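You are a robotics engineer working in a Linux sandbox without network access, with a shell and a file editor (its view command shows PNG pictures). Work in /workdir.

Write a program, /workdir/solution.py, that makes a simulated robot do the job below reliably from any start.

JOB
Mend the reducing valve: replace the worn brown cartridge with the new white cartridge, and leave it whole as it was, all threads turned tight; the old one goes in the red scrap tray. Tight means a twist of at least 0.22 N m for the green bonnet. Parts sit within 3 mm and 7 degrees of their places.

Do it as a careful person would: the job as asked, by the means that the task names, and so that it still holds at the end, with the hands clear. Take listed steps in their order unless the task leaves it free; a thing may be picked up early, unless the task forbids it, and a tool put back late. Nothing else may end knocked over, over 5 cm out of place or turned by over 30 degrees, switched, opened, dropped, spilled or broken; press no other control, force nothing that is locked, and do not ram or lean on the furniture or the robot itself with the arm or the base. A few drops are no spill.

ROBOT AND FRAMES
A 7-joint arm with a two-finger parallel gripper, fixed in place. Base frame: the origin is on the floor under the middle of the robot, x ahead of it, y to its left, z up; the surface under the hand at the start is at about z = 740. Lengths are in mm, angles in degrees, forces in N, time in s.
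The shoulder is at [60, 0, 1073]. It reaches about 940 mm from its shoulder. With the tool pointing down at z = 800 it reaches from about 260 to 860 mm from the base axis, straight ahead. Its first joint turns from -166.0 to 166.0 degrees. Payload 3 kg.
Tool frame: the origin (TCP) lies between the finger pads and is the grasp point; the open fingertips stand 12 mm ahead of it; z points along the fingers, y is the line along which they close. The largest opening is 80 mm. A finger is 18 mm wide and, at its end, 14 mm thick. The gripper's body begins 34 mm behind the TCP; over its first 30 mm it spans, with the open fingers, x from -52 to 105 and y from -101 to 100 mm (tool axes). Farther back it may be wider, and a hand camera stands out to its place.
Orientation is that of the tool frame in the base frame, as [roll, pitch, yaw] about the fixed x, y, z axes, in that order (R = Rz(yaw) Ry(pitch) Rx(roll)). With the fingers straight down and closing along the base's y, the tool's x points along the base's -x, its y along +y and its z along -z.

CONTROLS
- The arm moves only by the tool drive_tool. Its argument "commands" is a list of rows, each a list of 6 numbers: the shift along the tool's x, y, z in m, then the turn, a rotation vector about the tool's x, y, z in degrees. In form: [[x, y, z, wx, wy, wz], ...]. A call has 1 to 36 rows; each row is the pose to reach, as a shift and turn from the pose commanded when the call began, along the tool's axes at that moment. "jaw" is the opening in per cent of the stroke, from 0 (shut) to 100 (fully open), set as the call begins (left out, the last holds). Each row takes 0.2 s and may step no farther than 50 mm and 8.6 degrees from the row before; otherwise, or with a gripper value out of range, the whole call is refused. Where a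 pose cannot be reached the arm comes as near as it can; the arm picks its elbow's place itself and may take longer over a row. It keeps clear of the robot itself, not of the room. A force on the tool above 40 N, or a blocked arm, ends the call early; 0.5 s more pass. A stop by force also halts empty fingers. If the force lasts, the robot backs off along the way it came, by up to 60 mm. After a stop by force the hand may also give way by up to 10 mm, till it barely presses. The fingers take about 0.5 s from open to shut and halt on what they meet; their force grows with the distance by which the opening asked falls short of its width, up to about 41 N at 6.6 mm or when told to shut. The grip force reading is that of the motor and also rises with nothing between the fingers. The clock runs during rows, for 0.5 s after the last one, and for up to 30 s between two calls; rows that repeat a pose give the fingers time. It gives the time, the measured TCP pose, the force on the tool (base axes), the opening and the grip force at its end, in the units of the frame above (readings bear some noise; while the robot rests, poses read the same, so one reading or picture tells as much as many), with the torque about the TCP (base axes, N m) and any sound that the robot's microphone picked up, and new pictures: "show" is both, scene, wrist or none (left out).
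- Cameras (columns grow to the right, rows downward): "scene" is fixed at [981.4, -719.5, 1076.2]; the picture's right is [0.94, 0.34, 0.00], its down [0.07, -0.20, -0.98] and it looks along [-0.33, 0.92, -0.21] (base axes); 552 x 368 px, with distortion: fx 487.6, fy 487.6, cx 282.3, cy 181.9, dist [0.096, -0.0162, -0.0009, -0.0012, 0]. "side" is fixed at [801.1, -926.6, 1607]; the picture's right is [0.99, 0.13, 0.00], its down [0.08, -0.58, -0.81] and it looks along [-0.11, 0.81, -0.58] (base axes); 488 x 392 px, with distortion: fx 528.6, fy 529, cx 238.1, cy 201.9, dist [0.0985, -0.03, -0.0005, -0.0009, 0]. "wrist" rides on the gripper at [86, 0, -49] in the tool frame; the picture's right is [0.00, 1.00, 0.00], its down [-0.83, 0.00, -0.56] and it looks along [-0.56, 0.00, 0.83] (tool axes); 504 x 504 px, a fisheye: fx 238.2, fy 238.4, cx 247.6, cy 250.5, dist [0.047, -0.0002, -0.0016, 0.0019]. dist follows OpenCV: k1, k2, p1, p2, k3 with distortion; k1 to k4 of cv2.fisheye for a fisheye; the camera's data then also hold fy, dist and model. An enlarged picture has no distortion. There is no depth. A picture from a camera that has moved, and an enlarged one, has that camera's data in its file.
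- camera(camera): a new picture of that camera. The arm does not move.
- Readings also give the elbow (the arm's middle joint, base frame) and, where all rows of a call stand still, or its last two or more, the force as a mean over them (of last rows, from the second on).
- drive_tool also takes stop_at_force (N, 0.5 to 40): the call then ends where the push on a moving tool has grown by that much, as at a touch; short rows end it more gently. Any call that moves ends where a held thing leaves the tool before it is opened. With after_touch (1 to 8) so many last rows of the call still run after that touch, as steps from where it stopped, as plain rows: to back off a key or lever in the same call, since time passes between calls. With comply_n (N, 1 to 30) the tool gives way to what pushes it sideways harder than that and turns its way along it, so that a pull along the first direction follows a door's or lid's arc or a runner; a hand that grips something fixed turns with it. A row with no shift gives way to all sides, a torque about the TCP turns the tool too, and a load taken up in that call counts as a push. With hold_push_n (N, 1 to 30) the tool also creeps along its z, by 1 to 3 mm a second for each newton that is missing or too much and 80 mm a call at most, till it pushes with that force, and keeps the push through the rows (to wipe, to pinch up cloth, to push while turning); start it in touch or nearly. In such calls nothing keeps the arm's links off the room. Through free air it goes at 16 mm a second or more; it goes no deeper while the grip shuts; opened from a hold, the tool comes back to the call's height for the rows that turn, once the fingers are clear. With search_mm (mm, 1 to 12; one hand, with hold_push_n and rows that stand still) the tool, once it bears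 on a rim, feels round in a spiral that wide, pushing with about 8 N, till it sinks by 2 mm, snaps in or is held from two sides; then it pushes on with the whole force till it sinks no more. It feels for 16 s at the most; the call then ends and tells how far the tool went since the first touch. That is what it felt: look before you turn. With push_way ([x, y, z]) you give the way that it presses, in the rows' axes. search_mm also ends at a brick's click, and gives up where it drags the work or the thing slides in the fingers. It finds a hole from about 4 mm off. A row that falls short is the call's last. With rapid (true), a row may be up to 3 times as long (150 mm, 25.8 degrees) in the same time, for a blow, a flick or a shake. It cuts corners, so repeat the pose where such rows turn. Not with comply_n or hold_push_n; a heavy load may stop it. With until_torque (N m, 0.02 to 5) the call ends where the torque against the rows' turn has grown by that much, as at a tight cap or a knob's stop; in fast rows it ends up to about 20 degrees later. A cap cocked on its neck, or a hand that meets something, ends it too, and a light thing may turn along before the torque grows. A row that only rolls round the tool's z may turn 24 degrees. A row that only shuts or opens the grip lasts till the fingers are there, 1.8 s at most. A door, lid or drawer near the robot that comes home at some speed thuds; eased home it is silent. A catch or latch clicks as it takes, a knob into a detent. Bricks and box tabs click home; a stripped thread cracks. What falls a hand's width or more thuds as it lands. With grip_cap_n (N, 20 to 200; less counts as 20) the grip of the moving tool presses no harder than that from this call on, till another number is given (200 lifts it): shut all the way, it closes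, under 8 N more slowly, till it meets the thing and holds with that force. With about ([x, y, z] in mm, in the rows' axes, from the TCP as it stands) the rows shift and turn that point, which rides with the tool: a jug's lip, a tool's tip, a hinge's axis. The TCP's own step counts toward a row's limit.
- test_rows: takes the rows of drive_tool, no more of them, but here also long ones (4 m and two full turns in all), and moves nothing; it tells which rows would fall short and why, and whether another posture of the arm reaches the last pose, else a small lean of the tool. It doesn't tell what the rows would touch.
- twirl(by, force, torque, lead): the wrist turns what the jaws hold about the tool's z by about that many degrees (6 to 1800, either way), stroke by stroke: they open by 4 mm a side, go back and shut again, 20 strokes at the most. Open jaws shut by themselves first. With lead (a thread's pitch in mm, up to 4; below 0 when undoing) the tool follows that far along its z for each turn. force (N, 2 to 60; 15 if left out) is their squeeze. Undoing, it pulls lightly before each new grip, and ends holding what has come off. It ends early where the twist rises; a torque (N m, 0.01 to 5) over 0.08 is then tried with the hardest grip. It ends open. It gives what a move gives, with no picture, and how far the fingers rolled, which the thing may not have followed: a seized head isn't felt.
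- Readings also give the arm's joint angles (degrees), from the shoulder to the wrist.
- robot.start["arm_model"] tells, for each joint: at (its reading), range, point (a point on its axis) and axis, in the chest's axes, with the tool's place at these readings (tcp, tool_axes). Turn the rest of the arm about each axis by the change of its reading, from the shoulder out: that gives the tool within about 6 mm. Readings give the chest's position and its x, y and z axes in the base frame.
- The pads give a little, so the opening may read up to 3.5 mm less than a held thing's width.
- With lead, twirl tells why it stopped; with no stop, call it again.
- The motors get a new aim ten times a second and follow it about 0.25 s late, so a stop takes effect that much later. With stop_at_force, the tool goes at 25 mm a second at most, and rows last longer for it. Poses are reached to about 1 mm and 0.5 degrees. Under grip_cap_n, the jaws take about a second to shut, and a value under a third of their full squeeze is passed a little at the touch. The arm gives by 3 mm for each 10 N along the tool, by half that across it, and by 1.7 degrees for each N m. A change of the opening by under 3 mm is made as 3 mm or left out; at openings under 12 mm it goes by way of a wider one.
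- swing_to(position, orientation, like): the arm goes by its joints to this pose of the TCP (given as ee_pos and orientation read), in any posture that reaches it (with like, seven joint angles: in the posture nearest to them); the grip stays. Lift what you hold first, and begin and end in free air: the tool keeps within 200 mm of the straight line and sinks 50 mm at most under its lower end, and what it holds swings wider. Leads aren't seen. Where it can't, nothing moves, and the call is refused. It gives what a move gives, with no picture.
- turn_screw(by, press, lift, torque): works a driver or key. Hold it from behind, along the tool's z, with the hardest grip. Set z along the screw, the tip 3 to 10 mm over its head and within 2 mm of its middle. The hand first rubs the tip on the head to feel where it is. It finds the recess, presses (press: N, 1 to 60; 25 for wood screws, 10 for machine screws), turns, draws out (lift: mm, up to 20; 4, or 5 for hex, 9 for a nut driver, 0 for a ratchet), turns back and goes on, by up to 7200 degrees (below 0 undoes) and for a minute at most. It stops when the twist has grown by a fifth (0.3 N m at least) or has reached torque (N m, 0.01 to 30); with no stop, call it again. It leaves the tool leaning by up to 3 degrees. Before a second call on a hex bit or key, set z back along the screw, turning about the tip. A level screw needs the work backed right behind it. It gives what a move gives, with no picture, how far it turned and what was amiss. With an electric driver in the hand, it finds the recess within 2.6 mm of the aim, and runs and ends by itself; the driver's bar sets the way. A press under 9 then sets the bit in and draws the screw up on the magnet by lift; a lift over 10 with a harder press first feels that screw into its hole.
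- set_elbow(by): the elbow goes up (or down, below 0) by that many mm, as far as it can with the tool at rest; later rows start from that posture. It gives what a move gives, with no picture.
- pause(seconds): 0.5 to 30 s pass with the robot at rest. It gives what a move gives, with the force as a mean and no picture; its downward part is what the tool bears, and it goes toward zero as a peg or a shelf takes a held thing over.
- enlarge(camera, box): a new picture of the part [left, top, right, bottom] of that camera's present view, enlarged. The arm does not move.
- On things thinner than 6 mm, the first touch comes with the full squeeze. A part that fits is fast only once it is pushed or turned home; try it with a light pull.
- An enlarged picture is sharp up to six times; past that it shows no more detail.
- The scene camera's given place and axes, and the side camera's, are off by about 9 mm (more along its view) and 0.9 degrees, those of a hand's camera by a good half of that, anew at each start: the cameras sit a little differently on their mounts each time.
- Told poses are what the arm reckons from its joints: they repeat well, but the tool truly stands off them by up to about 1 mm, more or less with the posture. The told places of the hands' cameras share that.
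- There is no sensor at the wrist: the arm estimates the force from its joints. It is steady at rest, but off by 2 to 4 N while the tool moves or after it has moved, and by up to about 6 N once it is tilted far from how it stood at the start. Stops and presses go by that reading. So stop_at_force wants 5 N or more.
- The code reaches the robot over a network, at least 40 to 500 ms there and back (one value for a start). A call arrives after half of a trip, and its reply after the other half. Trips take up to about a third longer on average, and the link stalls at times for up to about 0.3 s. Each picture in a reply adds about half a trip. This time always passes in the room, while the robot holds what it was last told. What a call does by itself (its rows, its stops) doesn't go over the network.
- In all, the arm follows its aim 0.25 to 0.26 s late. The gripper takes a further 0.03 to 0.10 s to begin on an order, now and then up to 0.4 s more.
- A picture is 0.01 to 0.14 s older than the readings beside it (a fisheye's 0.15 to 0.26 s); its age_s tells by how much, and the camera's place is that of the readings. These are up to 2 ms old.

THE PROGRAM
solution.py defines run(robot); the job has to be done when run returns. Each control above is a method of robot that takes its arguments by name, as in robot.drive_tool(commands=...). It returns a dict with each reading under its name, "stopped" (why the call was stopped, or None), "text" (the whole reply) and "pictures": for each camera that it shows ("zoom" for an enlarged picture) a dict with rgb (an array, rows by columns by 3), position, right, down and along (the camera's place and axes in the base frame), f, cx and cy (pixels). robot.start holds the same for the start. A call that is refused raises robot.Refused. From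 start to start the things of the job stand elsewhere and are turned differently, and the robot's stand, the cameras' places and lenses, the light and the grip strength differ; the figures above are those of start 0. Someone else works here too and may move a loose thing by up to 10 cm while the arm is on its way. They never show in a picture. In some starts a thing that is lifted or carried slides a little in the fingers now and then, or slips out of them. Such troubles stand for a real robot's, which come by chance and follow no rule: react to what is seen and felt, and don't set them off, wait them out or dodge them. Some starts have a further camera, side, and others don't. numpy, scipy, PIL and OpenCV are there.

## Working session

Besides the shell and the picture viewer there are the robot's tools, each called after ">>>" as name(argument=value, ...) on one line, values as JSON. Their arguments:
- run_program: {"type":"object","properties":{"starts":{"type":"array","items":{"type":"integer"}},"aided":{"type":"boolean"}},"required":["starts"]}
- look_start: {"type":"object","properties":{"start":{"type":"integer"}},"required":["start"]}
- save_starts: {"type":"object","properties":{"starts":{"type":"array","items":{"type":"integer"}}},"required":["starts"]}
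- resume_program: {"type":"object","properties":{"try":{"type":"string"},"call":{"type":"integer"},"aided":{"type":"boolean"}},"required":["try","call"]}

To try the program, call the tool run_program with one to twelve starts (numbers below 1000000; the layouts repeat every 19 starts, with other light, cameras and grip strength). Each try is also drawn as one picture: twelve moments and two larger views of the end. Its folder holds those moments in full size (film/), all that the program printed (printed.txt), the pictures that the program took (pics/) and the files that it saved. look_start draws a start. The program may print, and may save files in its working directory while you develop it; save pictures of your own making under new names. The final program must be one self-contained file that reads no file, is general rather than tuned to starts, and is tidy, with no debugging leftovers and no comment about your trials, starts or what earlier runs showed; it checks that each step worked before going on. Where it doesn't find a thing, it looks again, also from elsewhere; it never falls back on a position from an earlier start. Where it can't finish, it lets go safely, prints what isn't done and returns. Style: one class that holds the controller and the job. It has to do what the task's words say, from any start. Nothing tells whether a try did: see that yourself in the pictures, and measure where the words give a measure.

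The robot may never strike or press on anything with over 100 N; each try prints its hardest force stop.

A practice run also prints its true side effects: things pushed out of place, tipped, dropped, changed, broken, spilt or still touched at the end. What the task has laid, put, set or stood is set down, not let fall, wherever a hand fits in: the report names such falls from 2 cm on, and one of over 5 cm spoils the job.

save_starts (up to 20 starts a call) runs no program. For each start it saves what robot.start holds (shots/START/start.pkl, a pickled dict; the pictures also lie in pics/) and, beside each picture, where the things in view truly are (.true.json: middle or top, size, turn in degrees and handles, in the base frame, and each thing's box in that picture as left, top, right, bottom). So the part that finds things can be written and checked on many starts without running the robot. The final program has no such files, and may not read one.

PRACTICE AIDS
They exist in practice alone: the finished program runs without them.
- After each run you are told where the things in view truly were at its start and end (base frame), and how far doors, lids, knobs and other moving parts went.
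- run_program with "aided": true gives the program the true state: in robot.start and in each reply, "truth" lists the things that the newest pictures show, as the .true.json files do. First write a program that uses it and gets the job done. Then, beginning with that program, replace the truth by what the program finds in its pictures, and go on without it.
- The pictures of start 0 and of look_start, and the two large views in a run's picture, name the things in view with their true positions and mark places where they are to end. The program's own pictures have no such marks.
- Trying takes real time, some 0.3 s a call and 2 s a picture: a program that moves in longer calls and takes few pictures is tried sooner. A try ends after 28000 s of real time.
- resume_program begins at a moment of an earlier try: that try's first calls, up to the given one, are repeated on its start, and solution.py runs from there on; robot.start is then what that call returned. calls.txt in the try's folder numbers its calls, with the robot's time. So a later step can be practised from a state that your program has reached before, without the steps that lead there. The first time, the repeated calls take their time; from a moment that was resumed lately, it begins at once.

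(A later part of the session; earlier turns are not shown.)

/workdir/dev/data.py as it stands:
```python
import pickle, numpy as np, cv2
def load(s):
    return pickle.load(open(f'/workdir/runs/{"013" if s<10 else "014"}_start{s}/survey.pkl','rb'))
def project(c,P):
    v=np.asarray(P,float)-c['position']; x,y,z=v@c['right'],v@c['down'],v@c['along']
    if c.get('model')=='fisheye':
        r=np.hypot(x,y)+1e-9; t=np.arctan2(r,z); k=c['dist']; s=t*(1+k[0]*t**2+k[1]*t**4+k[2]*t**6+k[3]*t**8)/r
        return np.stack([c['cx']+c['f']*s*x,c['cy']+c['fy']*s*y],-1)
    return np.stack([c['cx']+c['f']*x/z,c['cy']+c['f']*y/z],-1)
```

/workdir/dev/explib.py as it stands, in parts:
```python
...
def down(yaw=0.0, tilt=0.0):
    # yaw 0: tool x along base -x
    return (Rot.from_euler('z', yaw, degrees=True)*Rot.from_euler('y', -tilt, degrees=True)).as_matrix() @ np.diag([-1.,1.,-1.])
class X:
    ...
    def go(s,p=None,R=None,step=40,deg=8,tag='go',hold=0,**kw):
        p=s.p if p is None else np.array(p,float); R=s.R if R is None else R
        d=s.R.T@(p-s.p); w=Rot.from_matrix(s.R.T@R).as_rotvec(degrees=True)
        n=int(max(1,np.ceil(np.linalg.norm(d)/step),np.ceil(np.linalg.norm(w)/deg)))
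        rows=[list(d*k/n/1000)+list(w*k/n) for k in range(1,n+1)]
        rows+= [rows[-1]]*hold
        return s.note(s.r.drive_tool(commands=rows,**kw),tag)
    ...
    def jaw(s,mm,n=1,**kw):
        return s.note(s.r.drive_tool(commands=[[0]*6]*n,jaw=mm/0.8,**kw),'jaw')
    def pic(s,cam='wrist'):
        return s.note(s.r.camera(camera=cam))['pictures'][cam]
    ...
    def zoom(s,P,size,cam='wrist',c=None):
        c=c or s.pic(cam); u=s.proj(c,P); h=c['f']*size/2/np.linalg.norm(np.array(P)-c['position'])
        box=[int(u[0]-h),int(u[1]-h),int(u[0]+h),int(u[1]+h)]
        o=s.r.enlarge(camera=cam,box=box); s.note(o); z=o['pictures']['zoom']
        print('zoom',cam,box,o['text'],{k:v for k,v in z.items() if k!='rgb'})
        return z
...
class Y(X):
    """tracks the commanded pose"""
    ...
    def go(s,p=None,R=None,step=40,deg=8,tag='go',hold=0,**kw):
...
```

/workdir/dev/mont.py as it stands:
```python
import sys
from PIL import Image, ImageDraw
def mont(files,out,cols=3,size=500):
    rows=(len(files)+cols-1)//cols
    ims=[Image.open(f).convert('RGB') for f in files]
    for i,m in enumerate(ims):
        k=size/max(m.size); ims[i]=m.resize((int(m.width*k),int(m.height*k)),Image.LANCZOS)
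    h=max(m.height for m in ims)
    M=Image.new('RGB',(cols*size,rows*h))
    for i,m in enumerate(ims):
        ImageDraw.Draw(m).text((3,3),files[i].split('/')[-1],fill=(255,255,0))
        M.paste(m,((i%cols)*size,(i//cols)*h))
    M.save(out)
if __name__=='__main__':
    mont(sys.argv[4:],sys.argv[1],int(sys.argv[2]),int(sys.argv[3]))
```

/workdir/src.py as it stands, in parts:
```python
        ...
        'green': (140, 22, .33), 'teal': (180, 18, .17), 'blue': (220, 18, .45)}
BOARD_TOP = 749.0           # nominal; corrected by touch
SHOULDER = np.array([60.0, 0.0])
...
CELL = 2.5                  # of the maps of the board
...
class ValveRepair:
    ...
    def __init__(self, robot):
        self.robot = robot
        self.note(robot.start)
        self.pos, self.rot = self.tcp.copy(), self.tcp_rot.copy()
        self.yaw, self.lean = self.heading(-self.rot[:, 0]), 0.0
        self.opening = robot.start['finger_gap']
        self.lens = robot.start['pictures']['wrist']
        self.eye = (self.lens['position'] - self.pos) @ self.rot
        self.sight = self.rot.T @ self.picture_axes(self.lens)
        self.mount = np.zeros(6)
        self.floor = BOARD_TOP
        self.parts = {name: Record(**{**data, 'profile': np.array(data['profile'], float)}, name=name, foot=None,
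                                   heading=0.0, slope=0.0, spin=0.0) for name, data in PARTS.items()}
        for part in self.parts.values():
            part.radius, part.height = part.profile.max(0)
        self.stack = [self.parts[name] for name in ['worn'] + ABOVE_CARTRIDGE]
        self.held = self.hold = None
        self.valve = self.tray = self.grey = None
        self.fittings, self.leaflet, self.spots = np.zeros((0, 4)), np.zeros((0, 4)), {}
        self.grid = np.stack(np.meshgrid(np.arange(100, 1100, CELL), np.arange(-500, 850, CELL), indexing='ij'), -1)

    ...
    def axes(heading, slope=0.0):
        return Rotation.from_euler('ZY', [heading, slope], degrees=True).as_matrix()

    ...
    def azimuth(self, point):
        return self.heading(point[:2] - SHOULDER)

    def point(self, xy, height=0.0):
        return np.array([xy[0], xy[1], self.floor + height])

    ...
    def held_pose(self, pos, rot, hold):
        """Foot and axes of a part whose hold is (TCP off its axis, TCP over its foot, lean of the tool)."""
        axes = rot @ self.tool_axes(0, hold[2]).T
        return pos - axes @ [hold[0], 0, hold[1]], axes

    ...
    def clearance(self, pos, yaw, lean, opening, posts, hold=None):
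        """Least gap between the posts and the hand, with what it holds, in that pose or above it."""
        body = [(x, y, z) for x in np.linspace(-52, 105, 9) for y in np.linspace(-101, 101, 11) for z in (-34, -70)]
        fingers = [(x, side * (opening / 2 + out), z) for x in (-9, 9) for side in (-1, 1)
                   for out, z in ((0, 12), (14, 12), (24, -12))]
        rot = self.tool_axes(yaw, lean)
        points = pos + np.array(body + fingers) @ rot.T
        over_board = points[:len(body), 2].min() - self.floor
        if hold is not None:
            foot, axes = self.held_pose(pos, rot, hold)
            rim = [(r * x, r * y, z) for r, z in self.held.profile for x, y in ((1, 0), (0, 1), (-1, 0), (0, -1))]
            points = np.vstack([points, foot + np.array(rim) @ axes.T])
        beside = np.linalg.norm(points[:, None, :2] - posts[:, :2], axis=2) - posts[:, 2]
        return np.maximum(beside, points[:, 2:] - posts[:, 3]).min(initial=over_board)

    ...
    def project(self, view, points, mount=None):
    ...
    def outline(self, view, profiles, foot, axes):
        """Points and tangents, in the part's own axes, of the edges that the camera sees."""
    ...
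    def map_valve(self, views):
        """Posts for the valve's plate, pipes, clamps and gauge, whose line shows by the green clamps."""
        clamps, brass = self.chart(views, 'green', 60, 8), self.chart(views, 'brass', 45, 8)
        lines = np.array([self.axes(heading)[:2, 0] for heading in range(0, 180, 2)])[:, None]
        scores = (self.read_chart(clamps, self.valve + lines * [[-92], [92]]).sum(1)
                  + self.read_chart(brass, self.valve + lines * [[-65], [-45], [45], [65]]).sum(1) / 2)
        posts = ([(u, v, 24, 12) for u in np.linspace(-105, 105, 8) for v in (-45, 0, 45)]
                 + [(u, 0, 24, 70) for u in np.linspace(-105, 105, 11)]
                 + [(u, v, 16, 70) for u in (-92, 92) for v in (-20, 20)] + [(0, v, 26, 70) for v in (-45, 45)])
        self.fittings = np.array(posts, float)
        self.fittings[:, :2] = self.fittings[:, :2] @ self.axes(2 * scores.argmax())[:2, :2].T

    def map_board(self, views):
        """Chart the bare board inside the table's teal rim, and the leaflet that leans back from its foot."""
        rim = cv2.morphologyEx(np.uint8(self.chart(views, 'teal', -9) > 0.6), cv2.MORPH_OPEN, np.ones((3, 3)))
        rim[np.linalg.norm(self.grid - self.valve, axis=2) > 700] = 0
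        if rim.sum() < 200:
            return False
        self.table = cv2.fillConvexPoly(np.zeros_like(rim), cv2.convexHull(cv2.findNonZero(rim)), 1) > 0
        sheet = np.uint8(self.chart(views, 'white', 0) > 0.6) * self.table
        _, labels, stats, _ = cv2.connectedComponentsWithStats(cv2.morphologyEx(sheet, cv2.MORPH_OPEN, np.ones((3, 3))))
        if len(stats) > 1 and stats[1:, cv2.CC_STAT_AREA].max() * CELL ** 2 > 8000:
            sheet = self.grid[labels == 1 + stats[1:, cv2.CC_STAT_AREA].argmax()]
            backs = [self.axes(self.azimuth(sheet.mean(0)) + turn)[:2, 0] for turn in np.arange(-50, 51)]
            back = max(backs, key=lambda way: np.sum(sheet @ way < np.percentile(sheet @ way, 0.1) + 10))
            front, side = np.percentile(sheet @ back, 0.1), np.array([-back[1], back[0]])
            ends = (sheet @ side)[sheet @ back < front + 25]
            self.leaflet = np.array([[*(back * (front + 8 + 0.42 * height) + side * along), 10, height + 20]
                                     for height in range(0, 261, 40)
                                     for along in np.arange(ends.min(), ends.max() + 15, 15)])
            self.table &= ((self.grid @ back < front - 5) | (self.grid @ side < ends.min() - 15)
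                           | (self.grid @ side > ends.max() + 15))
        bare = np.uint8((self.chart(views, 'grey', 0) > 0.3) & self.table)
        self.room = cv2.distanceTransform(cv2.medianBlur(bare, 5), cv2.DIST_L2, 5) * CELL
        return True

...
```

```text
0 [ 0.4 -0.6] [ 6.3  6.8  6.   0.2  0.9 -0.3] 0.57 tray [0.5 1.5] new [array([-2.5,  8. ]), array([-42.5, 468. ]), array([-77.5, 388. ])] 2.9 2.5
    new grasp [ 22.  -24.2  29.6] tray [22.  61.8  0. ] 2.0
1 [-0.7 -0.4] [-0.8  6.9  9.1  0.2  0.1  0.1] 0.62 tray [2. 3.] new [array([-7.,  3.]), array([ 253. , -204.5]), array([ 15.5, 358. ])] 2.7 3.0
    new grasp [22.  75.2  0. ] tray [22. 26.  0.] 4.6
2 [0.3 0.5] [ 3.5 -0.1  3.2 -0.2  0.1  0.2] 0.55 tray [5.  1.5] new [array([-7.5,  2.5]), array([-315. ,  532.5]), array([-220.,  430.])] 2.8 2.9
   tight spring 18.280057383944467
    new grasp [ 22.  -16.7  23.3] tray [22. 55.  0.] 8.8
3 [-1.8  0.6] [-0.   0.3 -0.6  0.5  0.2 -0.1] 0.57 tray [-2.5 -0.5] new [array([-5.,  7.]), array([-205.,  532.]), array([-122.5,  444.5])] 2.6 2.9
   tight cup 17.5
   tight spring 14.887135330356948
    new grasp [22.  27.7  0. ] tray [22.  30.7  0. ] 14.5
4 [-0.3 -0.9] [ -1.7  -1.7 -10.7   0.6   0.3   0.2] 0.59 tray [2.5 2. ] new [array([-8.,  0.]), array([-253.,  550.]), array([-170.5,  462.5])] 2.7 2.8
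    new grasp [ 22.  138.4   0. ] tray [ 22.  114.7   0. ] 14.9
5 [-0.4 -0.9] [-0.   2.1 11.8  0.1  0.1  0. ] 0.63 tray [5.  1.5] new [array([-10.,  -3.]), array([-10. , 289.5]), array([-155. ,  374.5])] 2.8 2.7
   tight slip 7.792954459030927
    new grasp [ 22.  165.5 -28.9] tray [ 22.  -21.1   0. ] 3.8
6 [-0.1  0.2] [ 2.6  1.3 -4.3  0.4  0.1 -0.1] 0.67 tray [-2.  3.] new [array([-7.,  2.]), array([  0.5, 252. ]), array([ 30.5, 294.5])] 2.7 2.7
    new grasp [22.  65.4  0. ] tray [22.   9.5  0. ] 2.8
7 [-1.3  0.5] [ 2.6  1.4 -0.3  0.6  0.1 -0.5] 0.68 tray [-0.5  3.5] new [array([-7. ,  8.5]), array([ 10.5, 266. ]), array([-247. ,  428.5])] 2.7 2.7
   tight slip 15.518817012580332
    new grasp [  5.9 163.9 -10.7] tray [ 22.  -24.5   0. ] 4.3
8 [ 1.3 -0.7] [1.3 1.6 7.  0.1 0.1 0.2] 0.6 tray [3.5 2. ] new [array([-3.5, -5. ]), array([ 284. , -537.5]), array([-51., 145.])] 2.8 2.7
   tight slip 16.158333714032395
    new grasp [ 8.8 55.9  0. ] tray [22.  44.5  0. ] 6.6
9 [-0.2  1. ] [ -0.9   1.6 -15.    0.2  -0.2  -0.2] 0.63 tray [0.  1.5] new [array([-6.5,  4. ]), array([-251.5,  761.5]), array([-254.,  474.])] 2.5 2.6
    new grasp [ 22.  124.5   0. ] tray [22.  77.7  0. ] 14.3
10 [ 0.1 -0. ] [ 3.3 -0.4  2.1 -0.4  0.5 -0.4] 0.6 tray [2.  3.5] new [array([-5. ,  2.5]), array([-170.,  480.]), array([-260. ,  567.5])] 2.7 2.8
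    new grasp [22.  34.3  0. ] tray [22.  82.5  0. ] 9.6
11 [ 1.2 -0.1] [ 1.6 -1.6  5.1  0.2 -0.4  0.4] 0.55 tray [9.  3.5] new [array([-8., -6.]), array([ 222., -506.]), array([54.5, 69. ])] 2.7 2.8
   tight cup 17.5
   tight slip 5.250424496025506
    new grasp [  6.7 211.4  -5.7] tray [22.  85.9  0. ] 4.2
12 [0.3 0.5] [-2.1  2.7 10.3  0.2  0.2  0.2] 0.57 tray [1.  3.5] new [array([-8.,  5.]), array([-245.5,  535. ]), array([-58. , 342.5])] 2.7 2.9
   tight slip 17.5
    new grasp [22.  89.2  0. ] tray [22.  74.5  0. ] 8.2
13 [ 0.4 -0.1] [-1.1 -0.6 -7.7 -0.3 -0.5  0.1] 0.62 tray [4.  3.5] new [array([-8., -1.]), array([-335.5,  484. ]), array([-275.5,  429. ])] 2.8 2.9
    new grasp [  1.7 168.  -11.3] tray [22.  73.8  0. ] 1.6
14 [-0.8  0.6] [ 0.2  2.1 -4.3 -0.   0.2  0.2] 0.63 tray [0. 3.] new [array([-8.5,  2. ]), array([-91. , 194.5]), array([-283.5,  397. ])] 2.7 2.9
    new grasp [ 22.  166.8  -5.5] tray [22.  56.7  0. ] 9.7
15 [-0.1 -1.1] [-2.6 -2.5  3.3  1.   0.1  0.6] 0.59 tray [4. 2.] new [array([-7., -1.]), array([-172.,  509.]), array([-84.5, 426.5])] 2.8 2.8
    new grasp [22.  32.3  0. ] tray [20.  16.4  0. ] 6.1
16 [ 0.1 -0.5] [-2.6  0.6  2.5  0.2 -0.1 -0.1] 0.57 tray [1.5 0. ] new [array([-8.,  3.]), array([-48., 383.]), array([-148. ,  490.5])] 2.8 2.9
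   tight slip 17.58463294740514
    new grasp [22.   9.8 11.5] tray [22.  -5.8  0. ] 4.6
17 [-1.5  0.1] [ 0.8  2.1 -1.2  0.1  0.1  0.1] 0.55 tray [3. 1.] new [array([-10.,   0.]), array([-17.5, 140. ]), array([-130. ,  232.5])] 2.7 2.6
   tight cup 17.5
   tight slip 17.5
    new grasp [ 20.8 204.9 -10.1] tray [22.  54.4  0. ] 6.7
18 [ 0.1 -0.3] [-1.1 -0.3  1.5  0.5  0.2 -0. ] 0.59 tray [1.5 1.5] new [array([-5. ,  2.5]), array([-107.5,  442.5]), array([-192.5,  542.5])] 2.6 2.8
    new grasp [22.  64.7  0. ] tray [22.  81.2  0. ] 8.0
```

View /workdir/pics/m.png

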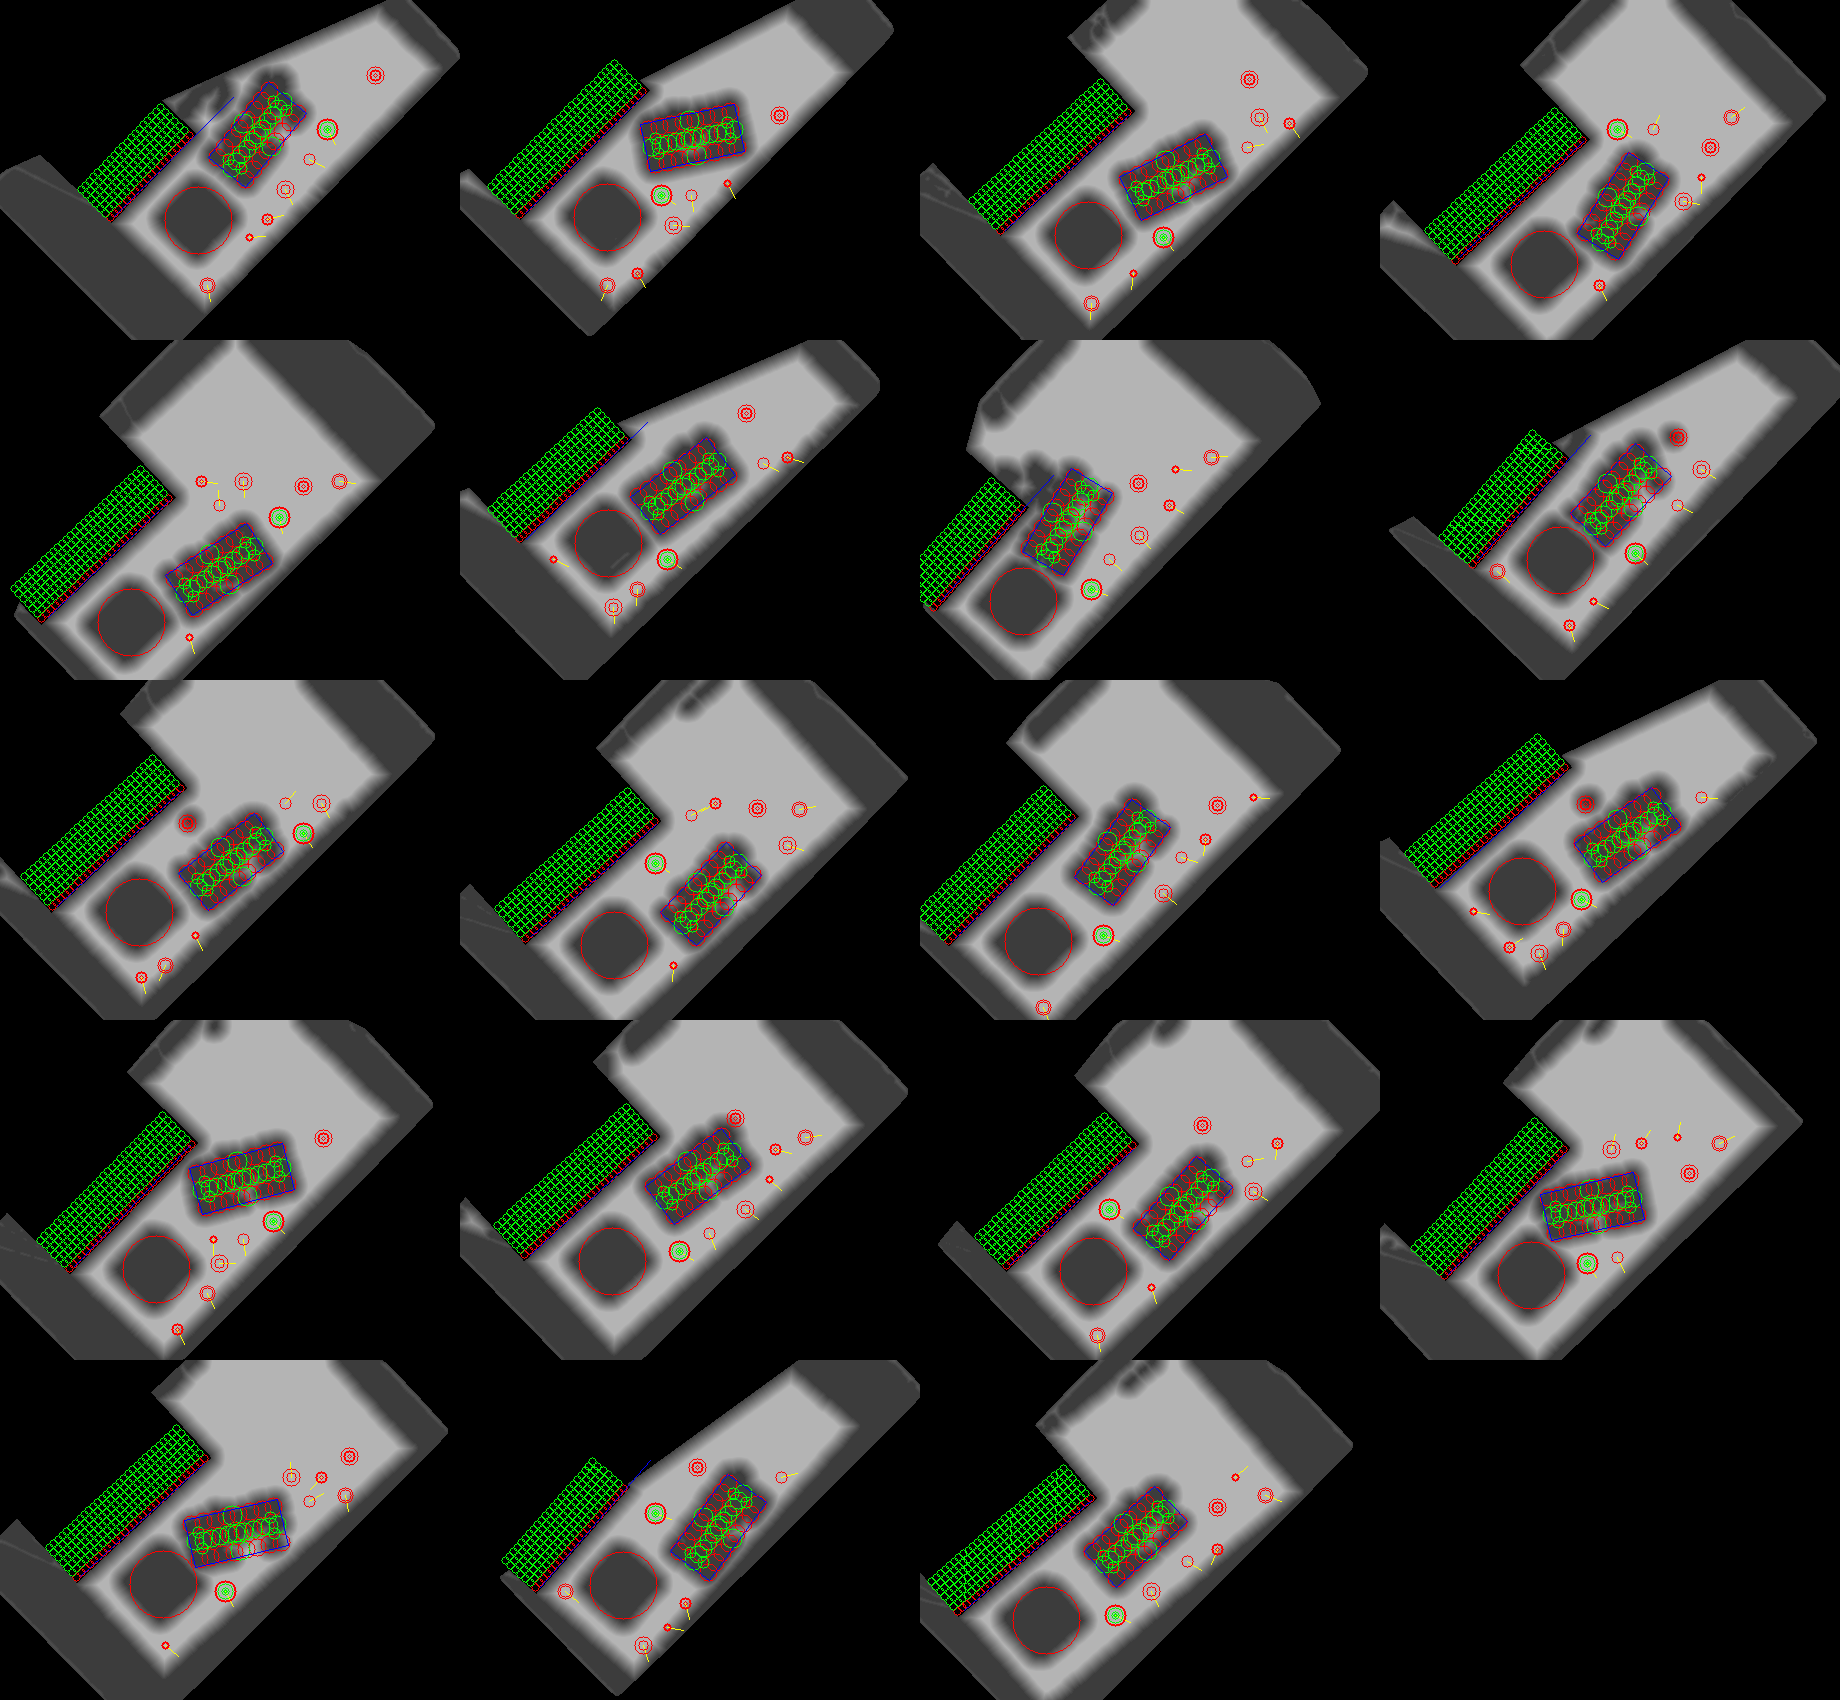

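```bash
cd /workdir; python3 dev/mont.py pics/m.png 3 640 $(ls runs/015_start3/pics/*zoom.png | tail -2) $(ls runs/015_start3/pics/*side.png | head -1); ls runs/015_start3/film runs/003_start3/pics | head -40
```

```text
runs/003_start3/pics:
000_scene.json
000_scene.png
000_side.json
000_side.png
000_wrist.json
000_wrist.png
002_wrist.json
002_wrist.png
003_zoom.json
003_zoom.png
005_wrist.json
005_wrist.png
006_zoom.json
006_zoom.png
011_wrist.json
011_wrist.png
013_zoom.json
013_zoom.png
022_wrist.json
022_wrist.png
023_zoom.json
023_zoom.png
025_scene.json
025_scene.png
026_zoom.json
026_zoom.png

runs/015_start3/film:
00_346s.png
01_365s.png
02_383s.png
03_401s.png
04_420s.png
05_439s.png
06_458s.png
07_475s.png
08_493s.png
09_512s.png
10_516s.png
```

View /workdir/pics/m.png

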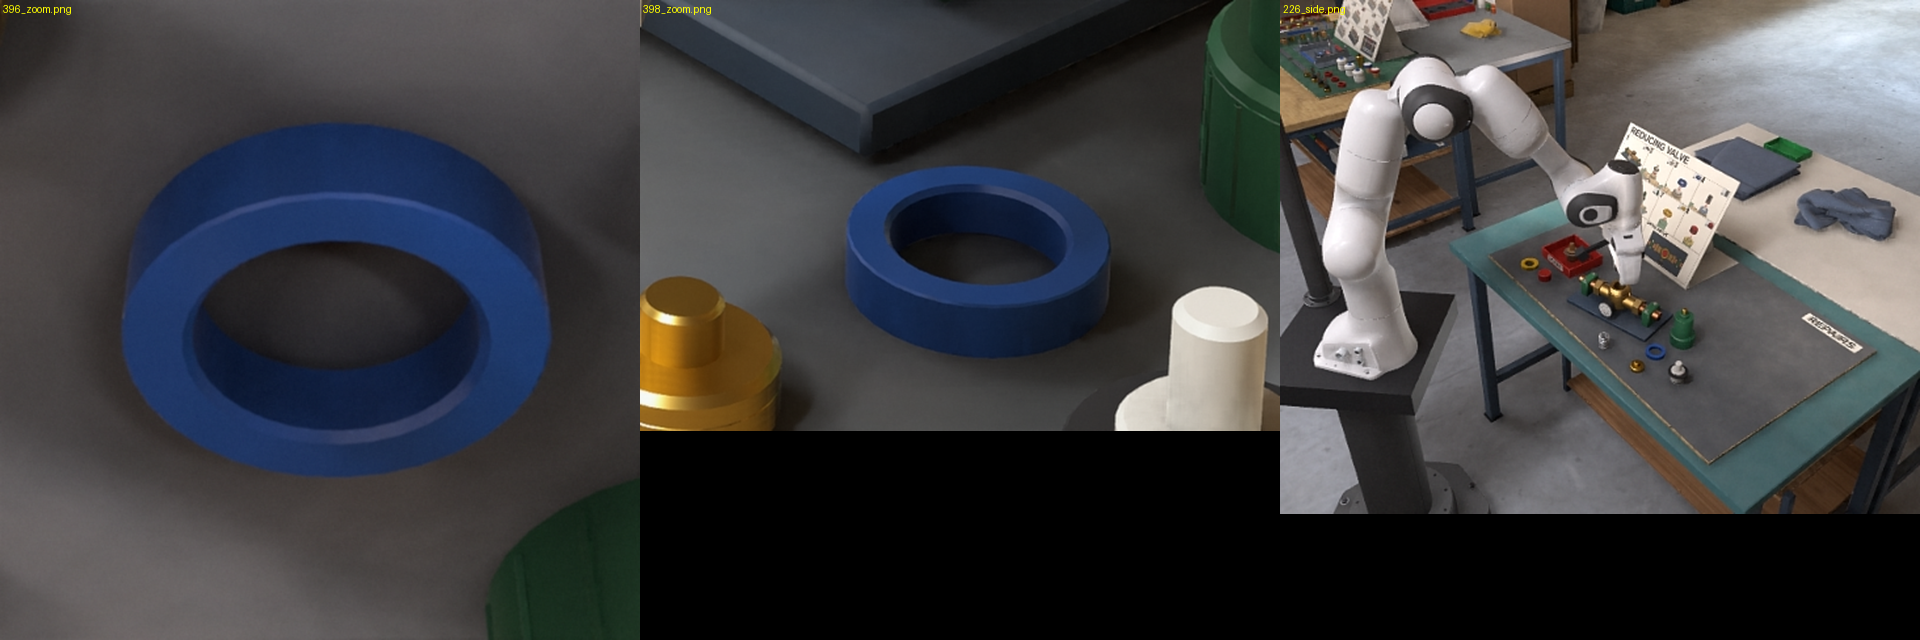

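```bash
cd /workdir; cat > dev/e13.py <<'E'
def run(robot):
    x=Y(robot); c=x.pic('scene'); x.pic('side')
    V=np.array(x.T['reducing valve body']['centre'])
    x.zoom(V,280,'scene'); x.zoom(V,280,'side')
    P=np.array([640,0,930.]); d=P-c['position']; b=np.degrees(np.arctan2(d[1],d[0])); print(b)
    x.go([x.cp[0],x.cp[1],1050])
    x.go([640,0,1050],down(b-90))
    x.go(P,down(b-90),hold=1,jaw=100); x.zoom(P+[0,0,70],300,'scene'); print(x.p,x.R)
    x.go(P,down(b),hold=1); x.zoom(P+[0,0,70],300,'scene'); print(x.p,x.R)
    x.jaw(30); x.zoom(P+[0,0,20],150,'scene')
    x.go([640,0,1000],down(20)); x.go([V[0]+70,V[1]+30,1000],down(20),hold=1); x.zoom(V,330)
E
cat dev/explib.py dev/e13.py > solution.py
```

```text
(no output)
```

>>> run_program(starts=[3], aided=true)

```text
start 3: the program crashed; ended at 22 s after 21 calls; force stops 0; side effects: none; picture: runs/016_start3/film.png
truly, at the start (base frame, mm): reducing valve body middle [585.0, 192.0, 788.0], turned -32.0 degrees; white cartridge middle [730.0, -27.0, 775.0], turned -2.0 degrees; yellow scale ring middle [585.0, 192.0, 898.0], turned -32.0 degrees; green bonnet middle [585.0, 192.0, 864.0], turned -32.0 degrees; red setting knob middle [585.0, 192.0, 913.0], turned -32.0 degrees; red scrap tray top [440.0, 388.0, 753.0], turned -47.0 degrees; red scrap tray middle [440.0, 388.0, 764.0], turned -47.0 degrees; leaflet middle [673.0, 510.0, 882.0], turned -47.0 degrees
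truly, at the end (base frame, mm): reducing valve body middle [585.0, 192.0, 788.0], turned -32.0 degrees; white cartridge middle [730.0, -27.0, 775.0], turned -2.0 degrees; yellow scale ring middle [585.0, 192.0, 898.0], turned -32.0 degrees; green bonnet middle [585.0, 192.0, 864.0], turned -32.0 degrees; red setting knob middle [585.0, 192.0, 913.0], turned -32.0 degrees; red scrap tray top [440.0, 388.0, 753.0], turned -47.0 degrees; grey kitting board middle [694.0, 255.0, 744.0], turned -47.0 degrees; leaflet middle [673.0, 510.0, 882.0], turned -47.0 degrees; red scrap tray middle [440.0, 388.0, 764.0], turned -47.0 degrees
0.1] M [0.07, 0.14, -0.12] gap 80.0 0.1 q [10.5, 16.1, -10.6, 120.1, 3.8, 44.3, -107.1] | None ["joints allow a turn about the tool's z of: [260.0, -110.0]"]
    err [-0.5  0.4 -0.7] [-0.24  0.14 -0.07]
zoom scene [205, 38, 429, 262] 1.67 times; it has an f, cx and cy of its own {'position': array([ 796. , -600.1, 1159.9]), 'right': array([0.95, 0.32, 0.  ]), 'down': array([ 0.1 , -0.3 , -0.95]), 'along': array([-0.31,  0.9 , -0.31]), 'f': 799.4, 'cx': 218.6, 'cy': 238.5, 'age_s': 0.108}
[639.5   0.4 929.3] [[ 0.25 -0.97 -0.  ]
 [-0.97 -0.25 -0.  ]
 [ 0.    0.   -1.  ]]
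jaw t 14.9 p [639.5, 0.5, 929.2] o [179.8, -0.2, -75.6] F [0.6, 1.1, 0.0] M [0.06, 0.12, -0.12] gap 30.1 0.2 q [10.5, 16.1, -10.7, 120.1, 3.9, 44.3, -107.0] | None ['mean force: [0.62, 1.15, -0.01]', "joints allow a turn about the tool's z of: [260.0, -110.0]"]
zoom scene [261, 131, 371, 241] 3.39 times; it has an f, cx and cy of its own {'position': array([ 796. , -600.1, 1159.9]), 'right': array([0.95, 0.32, 0.  ]), 'down': array([ 0.1 , -0.3 , -0.95]), 'along': array([-0.31,  0.9 , -0.31]), 'f': 1618.5, 'cx': 162.1, 'cy': 172.2, 'age_s': 0.113}
go t 18.8 p [639.6, 0.5, 999.4] o [-179.9, 0.0, -160.1] F [0.1, 0.2, 1.5] M [0.09, 0.01, -0.03] gap 30.1 0.1 q [18.1, 10.2, -18.7, 117.1, 4.0, 53.2, -22.6] | None ["joints allow a turn about the tool's z of: [170.0, -190.0]"]
    err [-0.4  0.5 -0.6] [-0.09 -0.03 -0.1 ]
go t 21.0 p [654.6, 222.8, 998.9] o [-179.8, 0.0, -159.9] F [-0.1, -0.4, 1.4] M [0.11, 0.0, -0.07] gap 30.1 0.1 q [32.4, 19.2, -13.0, 104.1, 4.9, 57.2, -2.7] | None ["joints allow a turn about the tool's z of: [150.0, -210.0]"]
    err [-0.4  0.8 -1.1] [-0.19 -0.07  0.1 ]
Traceback (most recent call last):
  File "solution.py", line 75, in run
    x.go([640,0,1000],down(20)); x.go([V[0]+70,V[1]+30,1000],down(20),hold=1); x.zoom(V,330)
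                                                                               ~~~~~~^^^^^^^
  File "solution.py", line 41, in zoom
    o=s.r.enlarge(camera=cam,box=box); s.note(o); z=o['pictures']['zoom']
Refused: -35 is not a number from 0 to 504
```

```bash
cd /workdir; python3 dev/mont.py pics/m.png 3 660 $(ls runs/016_start3/pics/*zoom.png)
```

```text
(no output)
```

View /workdir/pics/m.png

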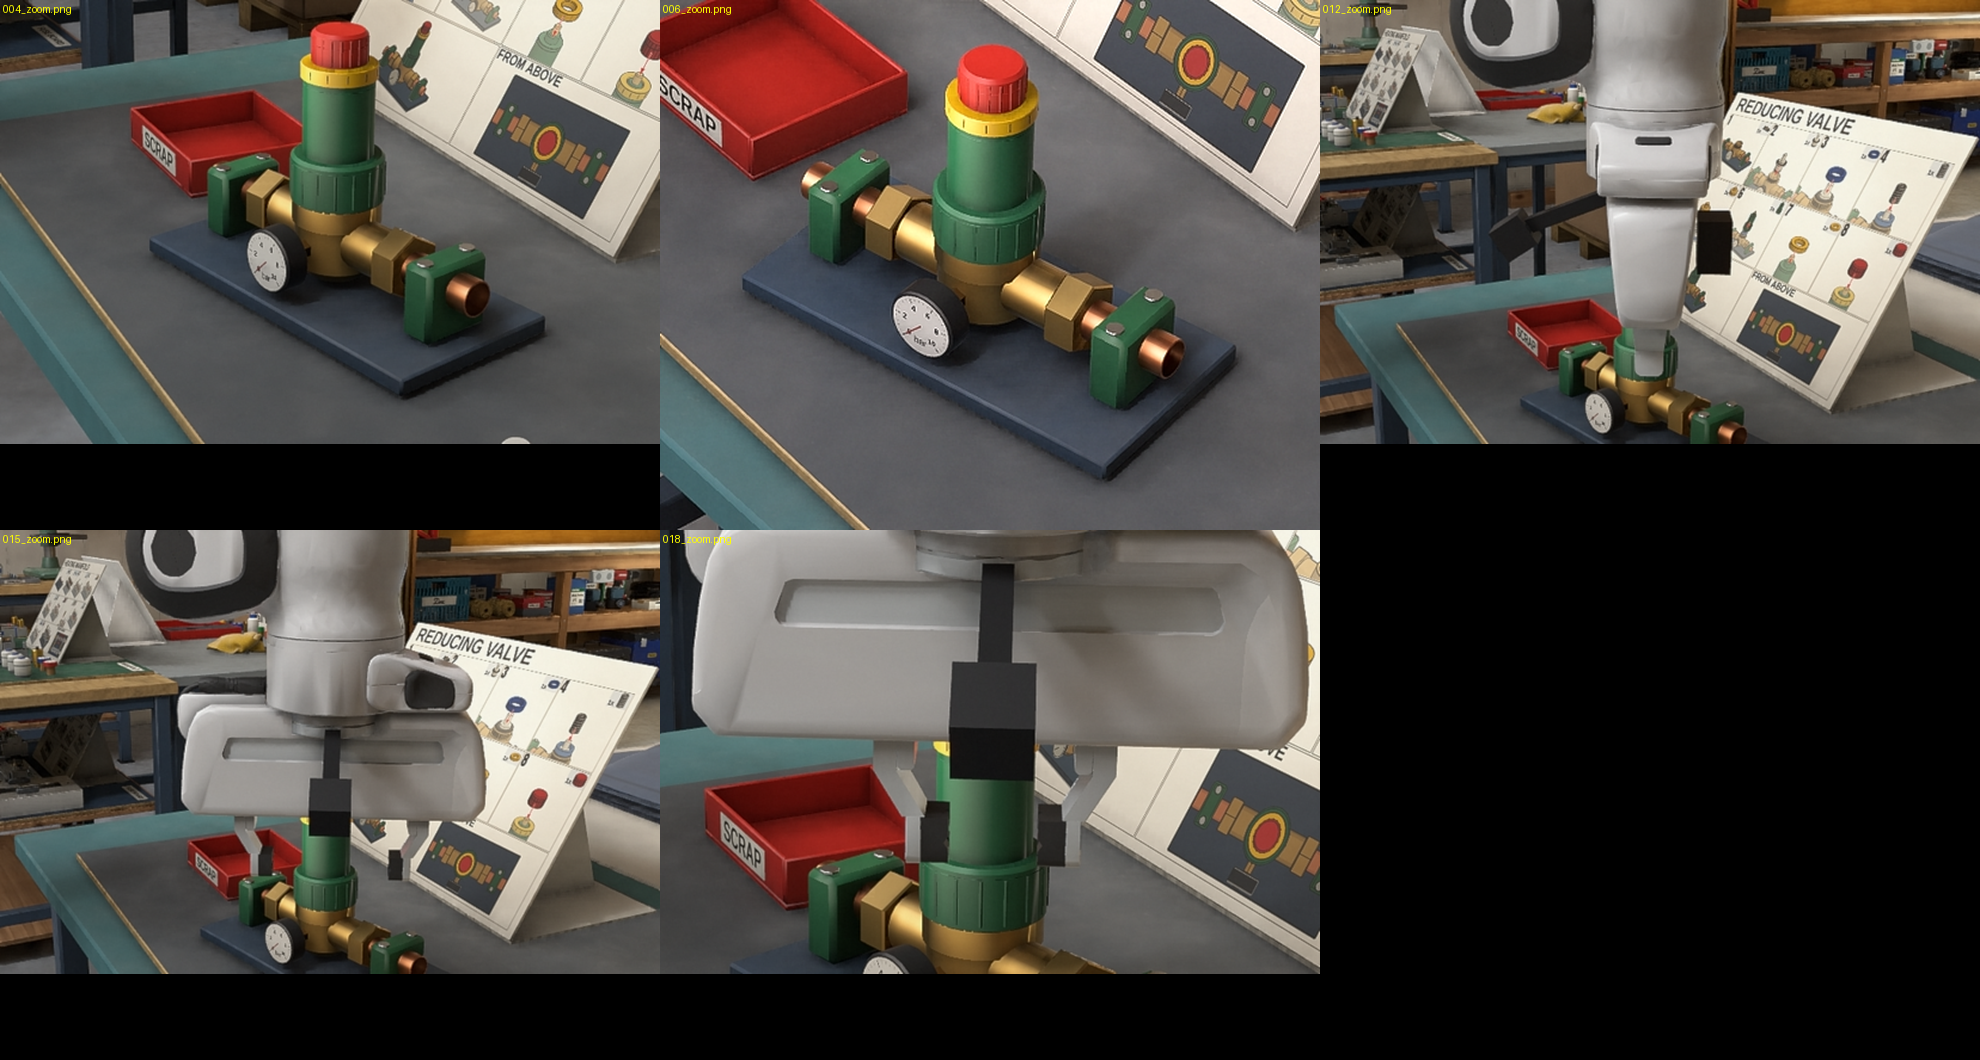

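```bash
cd /workdir; python3 - <<'E'
s=open('src.py').read()
a=s.index("        body = [(x, y, z) for x in np.linspace(-52"); b=s.index("        fingers = [")
s=s[:a]+s[b:]
s=s.replace("points = pos + np.array(body + fingers) @ rot.T\n        over_board = points[:len(body), 2].min() - self.floor",
"points = pos + np.array(HAND + fingers) @ rot.T\n        over_board = points[:len(HAND), 2].min() - self.floor")
s=s.replace("        beside = np.linalg.norm(points[:, None, :2] - posts[:, :2], axis=2)","        posts = posts[np.linalg.norm(posts[:, :2] - pos[:2], axis=1) < posts[:, 2] + 150 + 2 * abs(lean)]\n        beside = np.linalg.norm(points[:, None, :2] - posts[:, :2], axis=2)")
s=s.replace("BOARD_TOP =","""# Points on the hand's hull in tool axes: its body, the box on its back, the camera, and the wrist.
HAND = ([(x, y, z) for x, z in ((-22, -34), (0, -34), (22, -34), (-31, -62), (31, -62)) for y in range(-102, 103, 17)]
        + [(-52, y, -58) for y in range(-60, 61, 20)]
        + [(x, y, z) for x, z in ((50, -62), (68, -46), (86, -34), (105, -52)) for y in (-14, 14)]
        + [(95 * np.cos(a), 95 * np.sin(a), -112) for a in np.radians(range(0, 360, 20))])
BOARD_TOP =""")
s=s.replace("np.arange(-500, 850, CELL)","np.arange(-500, 900, CELL)")
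s=s.replace("(u, 0, 24, 70) for u in np.linspace(-105, 105, 11)","(u, 0, 22, 63) for u in np.linspace(-95, 95, 11)").replace("(u, v, 16, 70) for u in (-92, 92) for v in (-20, 20)] + [(0, v, 26, 70) for v in (-45, 45)]","(u, v, 15, 63) for u in (-88, 88) for v in (-16, 16)] + [(0, v, 24, 63) for v in (-42, 42)]")
s=s.replace("[[-92], [92]]","[[-88], [88]]")
s=s.replace("""        self.table = cv2.fillConvexPoly(""","""        beyond = self.valve + self.axes(self.azimuth(self.valve))[:2, 0] * 450
        rim[np.linalg.norm(self.grid - np.minimum(beyond, self.grid[-1, -1]), axis=2) < 5] = 1
        self.table = cv2.fillConvexPoly(""")
s=s.replace("""            ends = (sheet @ side)[sheet @ back < front + 25]
""","""            ends = (sheet @ side)[sheet @ back < front + 25]
            # The valve may hide the end that is nearer to it.
            ends = np.append(ends, ends.min() + 420 if self.valve @ side > ends.mean() else ends.max() - 420)
""")
open('src.py','w').write(s)
E
cat > dev/debug.py <<'E'


import time as _t, traceback as _tb
np.set_printoptions(precision=1,suppress=True,linewidth=200)
TN=dict(worn='worn brown cartridge',new='white cartridge',slip='blue slip ring',spring='steel spring',cup='brass spring cup',bonnet='green bonnet',scale='yellow scale ring',knob='red setting knob',body='reducing valve body',tray='red scrap tray',leaflet='leaflet')
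class Spy:
    def __init__(s,r,log):
        s.r=r; s.start=r.start; s.Refused=r.Refused; s.T={}; s.n=0; s.log=log; s.t=0; s.fresh=set(); s.last=None
    def __getattr__(s,name):
        f=getattr(s.r,name)
        def g(**kw):
            o=f(**kw); s.n+=1; s.t=o.get('time',s.t)
            if o.get('truth'): s.fresh=set()
            for t in o.get('truth') or []:
                if 'centre' not in t: continue
                old=s.T.get(t['name']); s.T[t['name']]=t; s.fresh.add(t['name'])
                if old and t['name'] in (TN['body'],TN['tray'],TN['leaflet']) and (np.abs(np.subtract(old['centre'],t['centre'])).max()>1 or abs(old['yaw']-t['yaw'])>1): s.log('!! MOVED',t['name'],old['centre'],old['yaw'],t['centre'],t['yaw'])
            heard=[l for l in o['text'].split('\n') if 'heard' in l or 'out of reach' in l]
            if name=='drive_tool' and (o['stopped'] or heard or 'until_torque' in kw):
                s.log('   drive',{k:v for k,v in kw.items() if k!='commands'},len(kw['commands']),o['ee_pos'],o['orientation'],'F',o['force'],'M',o['moment'],'gap',o['finger_gap'],o['finger_force'],(o['stopped'] or '')[8:75],heard)
            return o
        return g
class Debug(ValveRepair):
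    def __init__(s,robot):
        s.f=open('log.txt','w'); s.k=0
        super().__init__(Spy(robot,s.log))
    def log(s,*a): print('%3d %4.0f'%(s.robot.n,s.robot.t),*a,file=s.f,flush=True)
    def tr(s,name):
        t=s.robot.T.get(TN[name])
        if not t: return None
        return np.array([*t['centre'][:2],t['foot_top_z'][0]]),t['tilt'],TN[name] in s.robot.fresh
    def trs(s,name,est=None):
        t=s.tr(name)
        if t is None: return ''
        return 'true %s tilt %s%s'%(t[0],t[1],'' if t[2] else ' (old)')+('' if est is None else ' ERR %s'%(est-t[0]))
    def fit(s,views,profiles,pose,*a,**k):
        v,sc=super().fit(views,profiles,pose,*a,**k)
        s.lastfit=(views,profiles,pose(v),sc); return v,sc
    def keep(s,tag):
        views,profiles,(foot,axes,mount),sc=s.lastfit
        for i,view in enumerate(views):
            im=view.rgb.copy(); P,_=s.outline(view,profiles,foot,axes)
            for u in s.project(view,foot+P@axes.T,mount)[::2]: cv2.circle(im,(int(u[0]*16),int(u[1]*16)),12,(0,255,255),-1,cv2.LINE_AA,4)
            cv2.imwrite('f%03d_%s%d.jpg'%(s.robot.n,tag,i),im[...,::-1])
    def solve_mount(s,views):
        sc=super().solve_mount(views); s.log('mount',s.mount,'score %.2f'%sc,s.trs('body',s.point(s.valve))); return sc
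    def calibrate(s):
        r=super().calibrate(); s.log('calibrated',r,'floor %.1f'%s.floor); return r
    def locate(s,views,profiles,foot,*a,**k):
        r=super().locate(views,profiles,foot,*a,**k)
        names=[n for n,p in s.parts.items() if p.profile is profiles[0]] or ['body']
        s.log(' locate',names[0],len(views),r[0],'shift',r[0]-foot,'score %.2f'%r[1],s.trs(names[0],r[0])); s.keep(names[0]); return r
    def look_at_hold(s,*a,**k):
        h=s.hold; name=s.held.name
        try: r=super().look_at_hold(*a,**k)
        finally:
            v=s.lastfit[0][0]; s.keep('hold_'+name)
            s.log(' hold',name,h,'->',s.hold,'score %.2f'%s.lastfit[3],'gap',s.reading['finger_gap'],s.trs(name,s.held_pose(v.pos,v.rot,s.hold)[0]))
        return r
    def grip(s,part):
        r=super().grip(part); s.log(' grip',part.name,r,s.reading['finger_gap'],s.reading['finger_force'],'F',s.reading['force'],'off',s.tcp-s.pos,'q',s.reading['joint angles']); return r
    def stroke(s,turn,*a,**k):
        r=super().stroke(turn,*a,**k); s.log('  stroke',round(turn),r,'F',s.reading['force'],'M',s.reading['moment'],'off',s.tcp-s.pos); return r
def _wrap(name):
    def w(s,*a,**k):
        s.log(name.upper(),*[x.name if isinstance(x,Record) and hasattr(x,'name') else x for x in a if not isinstance(x,list)])
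        try: return getattr(ValveRepair,name)(s,*a,**k)
        except Exception as e:
            s.log('!! in',name,type(e).__name__,e); raise
    setattr(Debug,name,w)
for _n in ('take_off','put_on','find','pick','set_down','seat','inspect','overview','upright','let_go','press'):
    if hasattr(ValveRepair,_n): _wrap(_n)
def run(robot):
    t0=_t.time(); j=Debug(robot)
    try: j.run()
    except Exception: j.log(_tb.format_exc()); print('EXC',_tb.format_exc()[-300:])
    j.log('END real %.0f cpu %.0f'%(_t.time()-t0,_t.process_time()))
E
cat > dev/build.sh <<'E'
#!/bin/bash
cd /workdir; if [ "$1" = final ]; then cp src.py solution.py; else cat src.py dev/debug.py $1 > solution.py; fi; python3 -m py_compile solution.py && echo built
E
chmod +x dev/build.sh; dev/build.sh; cd dev; python3 off.py | grep -v '^[0-9]' | tr '\n' ';' | sed 's/  */ /g'
```

```text
built
 new grasp [22. 5.8 29.6] tray [22. 61.8 0. ] 0.5; tight slip 17.5; new grasp [22. 60.2 0. ] tray [22. 71. 0.] 0.6; new grasp [22. 13.3 23.3] tray [22. 70. 0.] 0.6; new grasp [22. 27.7 0. ] tray [22. 75.7 0. ] 0.7; new grasp [22. 33.4 0. ] tray [22. 84.7 0. ] 0.6; there is no room to set the slip ring down; new grasp [22. -9.5 28.9] tray [22. 68.9 0. ] 0.5; new grasp [22. 50.4 0. ] tray [22. 84.5 0. ] 0.5; new grasp [22. 3.9 10.7] tray [22. 65.5 0. ] 0.6; new grasp [22. 10.9 0. ] tray [22. 44.5 0. ] 0.7; new grasp [22. 34.5 0. ] tray [22. 77.7 0. ] 0.7; new grasp [22. 34.3 0. ] tray [22. 82.5 0. ] 0.6; there is no room to set the slip ring down; new grasp [ 16.7 181.4 -5.7] tray [22. 40.9 0. ] 0.5; new grasp [22. -0.8 0. ] tray [22. 74.5 0. ] 0.8; new grasp [ 22. 168. -11.3] tray [22. 73.8 0. ] 0.5; new grasp [22. 21.8 5.5] tray [22. 71.7 0. ] 1.0; new grasp [22. 32.3 0. ] tray [22. 76.4 0. ] 0.6; new grasp [22.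 9.8 11.5] tray [22. 69.2 0. ] 0.5; tight slip 17.5; new grasp [ 22. 189.9 -10.1] tray [22. 69.4 0. ] 0.8; new grasp [22. 49.7 0. ] tray [22. 81.2 0. ] 0.6;
```

>>> run_program(starts=[3], aided=true)

```text
start 3: the program ran to its end; ended at 793 s after 405 calls; force stops 0; side effects: none; picture: runs/017_start3/film.png
truly, at the start (base frame, mm): reducing valve body middle [585.0, 192.0, 788.0], turned -32.0 degrees; white cartridge middle [730.0, -27.0, 775.0], turned -2.0 degrees; yellow scale ring middle [585.0, 192.0, 898.0], turned -32.0 degrees; green bonnet middle [585.0, 192.0, 864.0], turned -32.0 degrees; red setting knob middle [585.0, 192.0, 913.0], turned -32.0 degrees; red scrap tray top [440.0, 388.0, 753.0], turned -47.0 degrees; red scrap tray middle [440.0, 388.0, 764.0], turned -47.0 degrees; leaflet middle [673.0, 510.0, 882.0], turned -47.0 degrees
truly, at the end (base frame, mm): reducing valve body middle [585.0, 192.0, 788.0], turned -32.0 degrees; white cartridge middle [585.0, 192.0, 829.0], turned -2.0 degrees; yellow scale ring middle [585.0, 192.0, 898.0], turned -36.0 degrees; green bonnet middle [585.0, 192.0, 864.0], turned -33.0 degrees; red setting knob middle [585.0, 192.0, 913.0], turned -33.0 degrees; worn brown cartridge middle [439.0, 387.0, 779.0], turned -35.0 degrees; red scrap tray top [440.0, 387.0, 753.0], turned -47.0 degrees; grey kitting board middle [694.0, 255.0, 744.0], turned -47.0 degrees; red scrap tray middle [440.0, 387.0, 764.0], turned -47.0 degrees; leaflet middle [673.0, 510.0, 882.0], turned -47.0 degrees
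```

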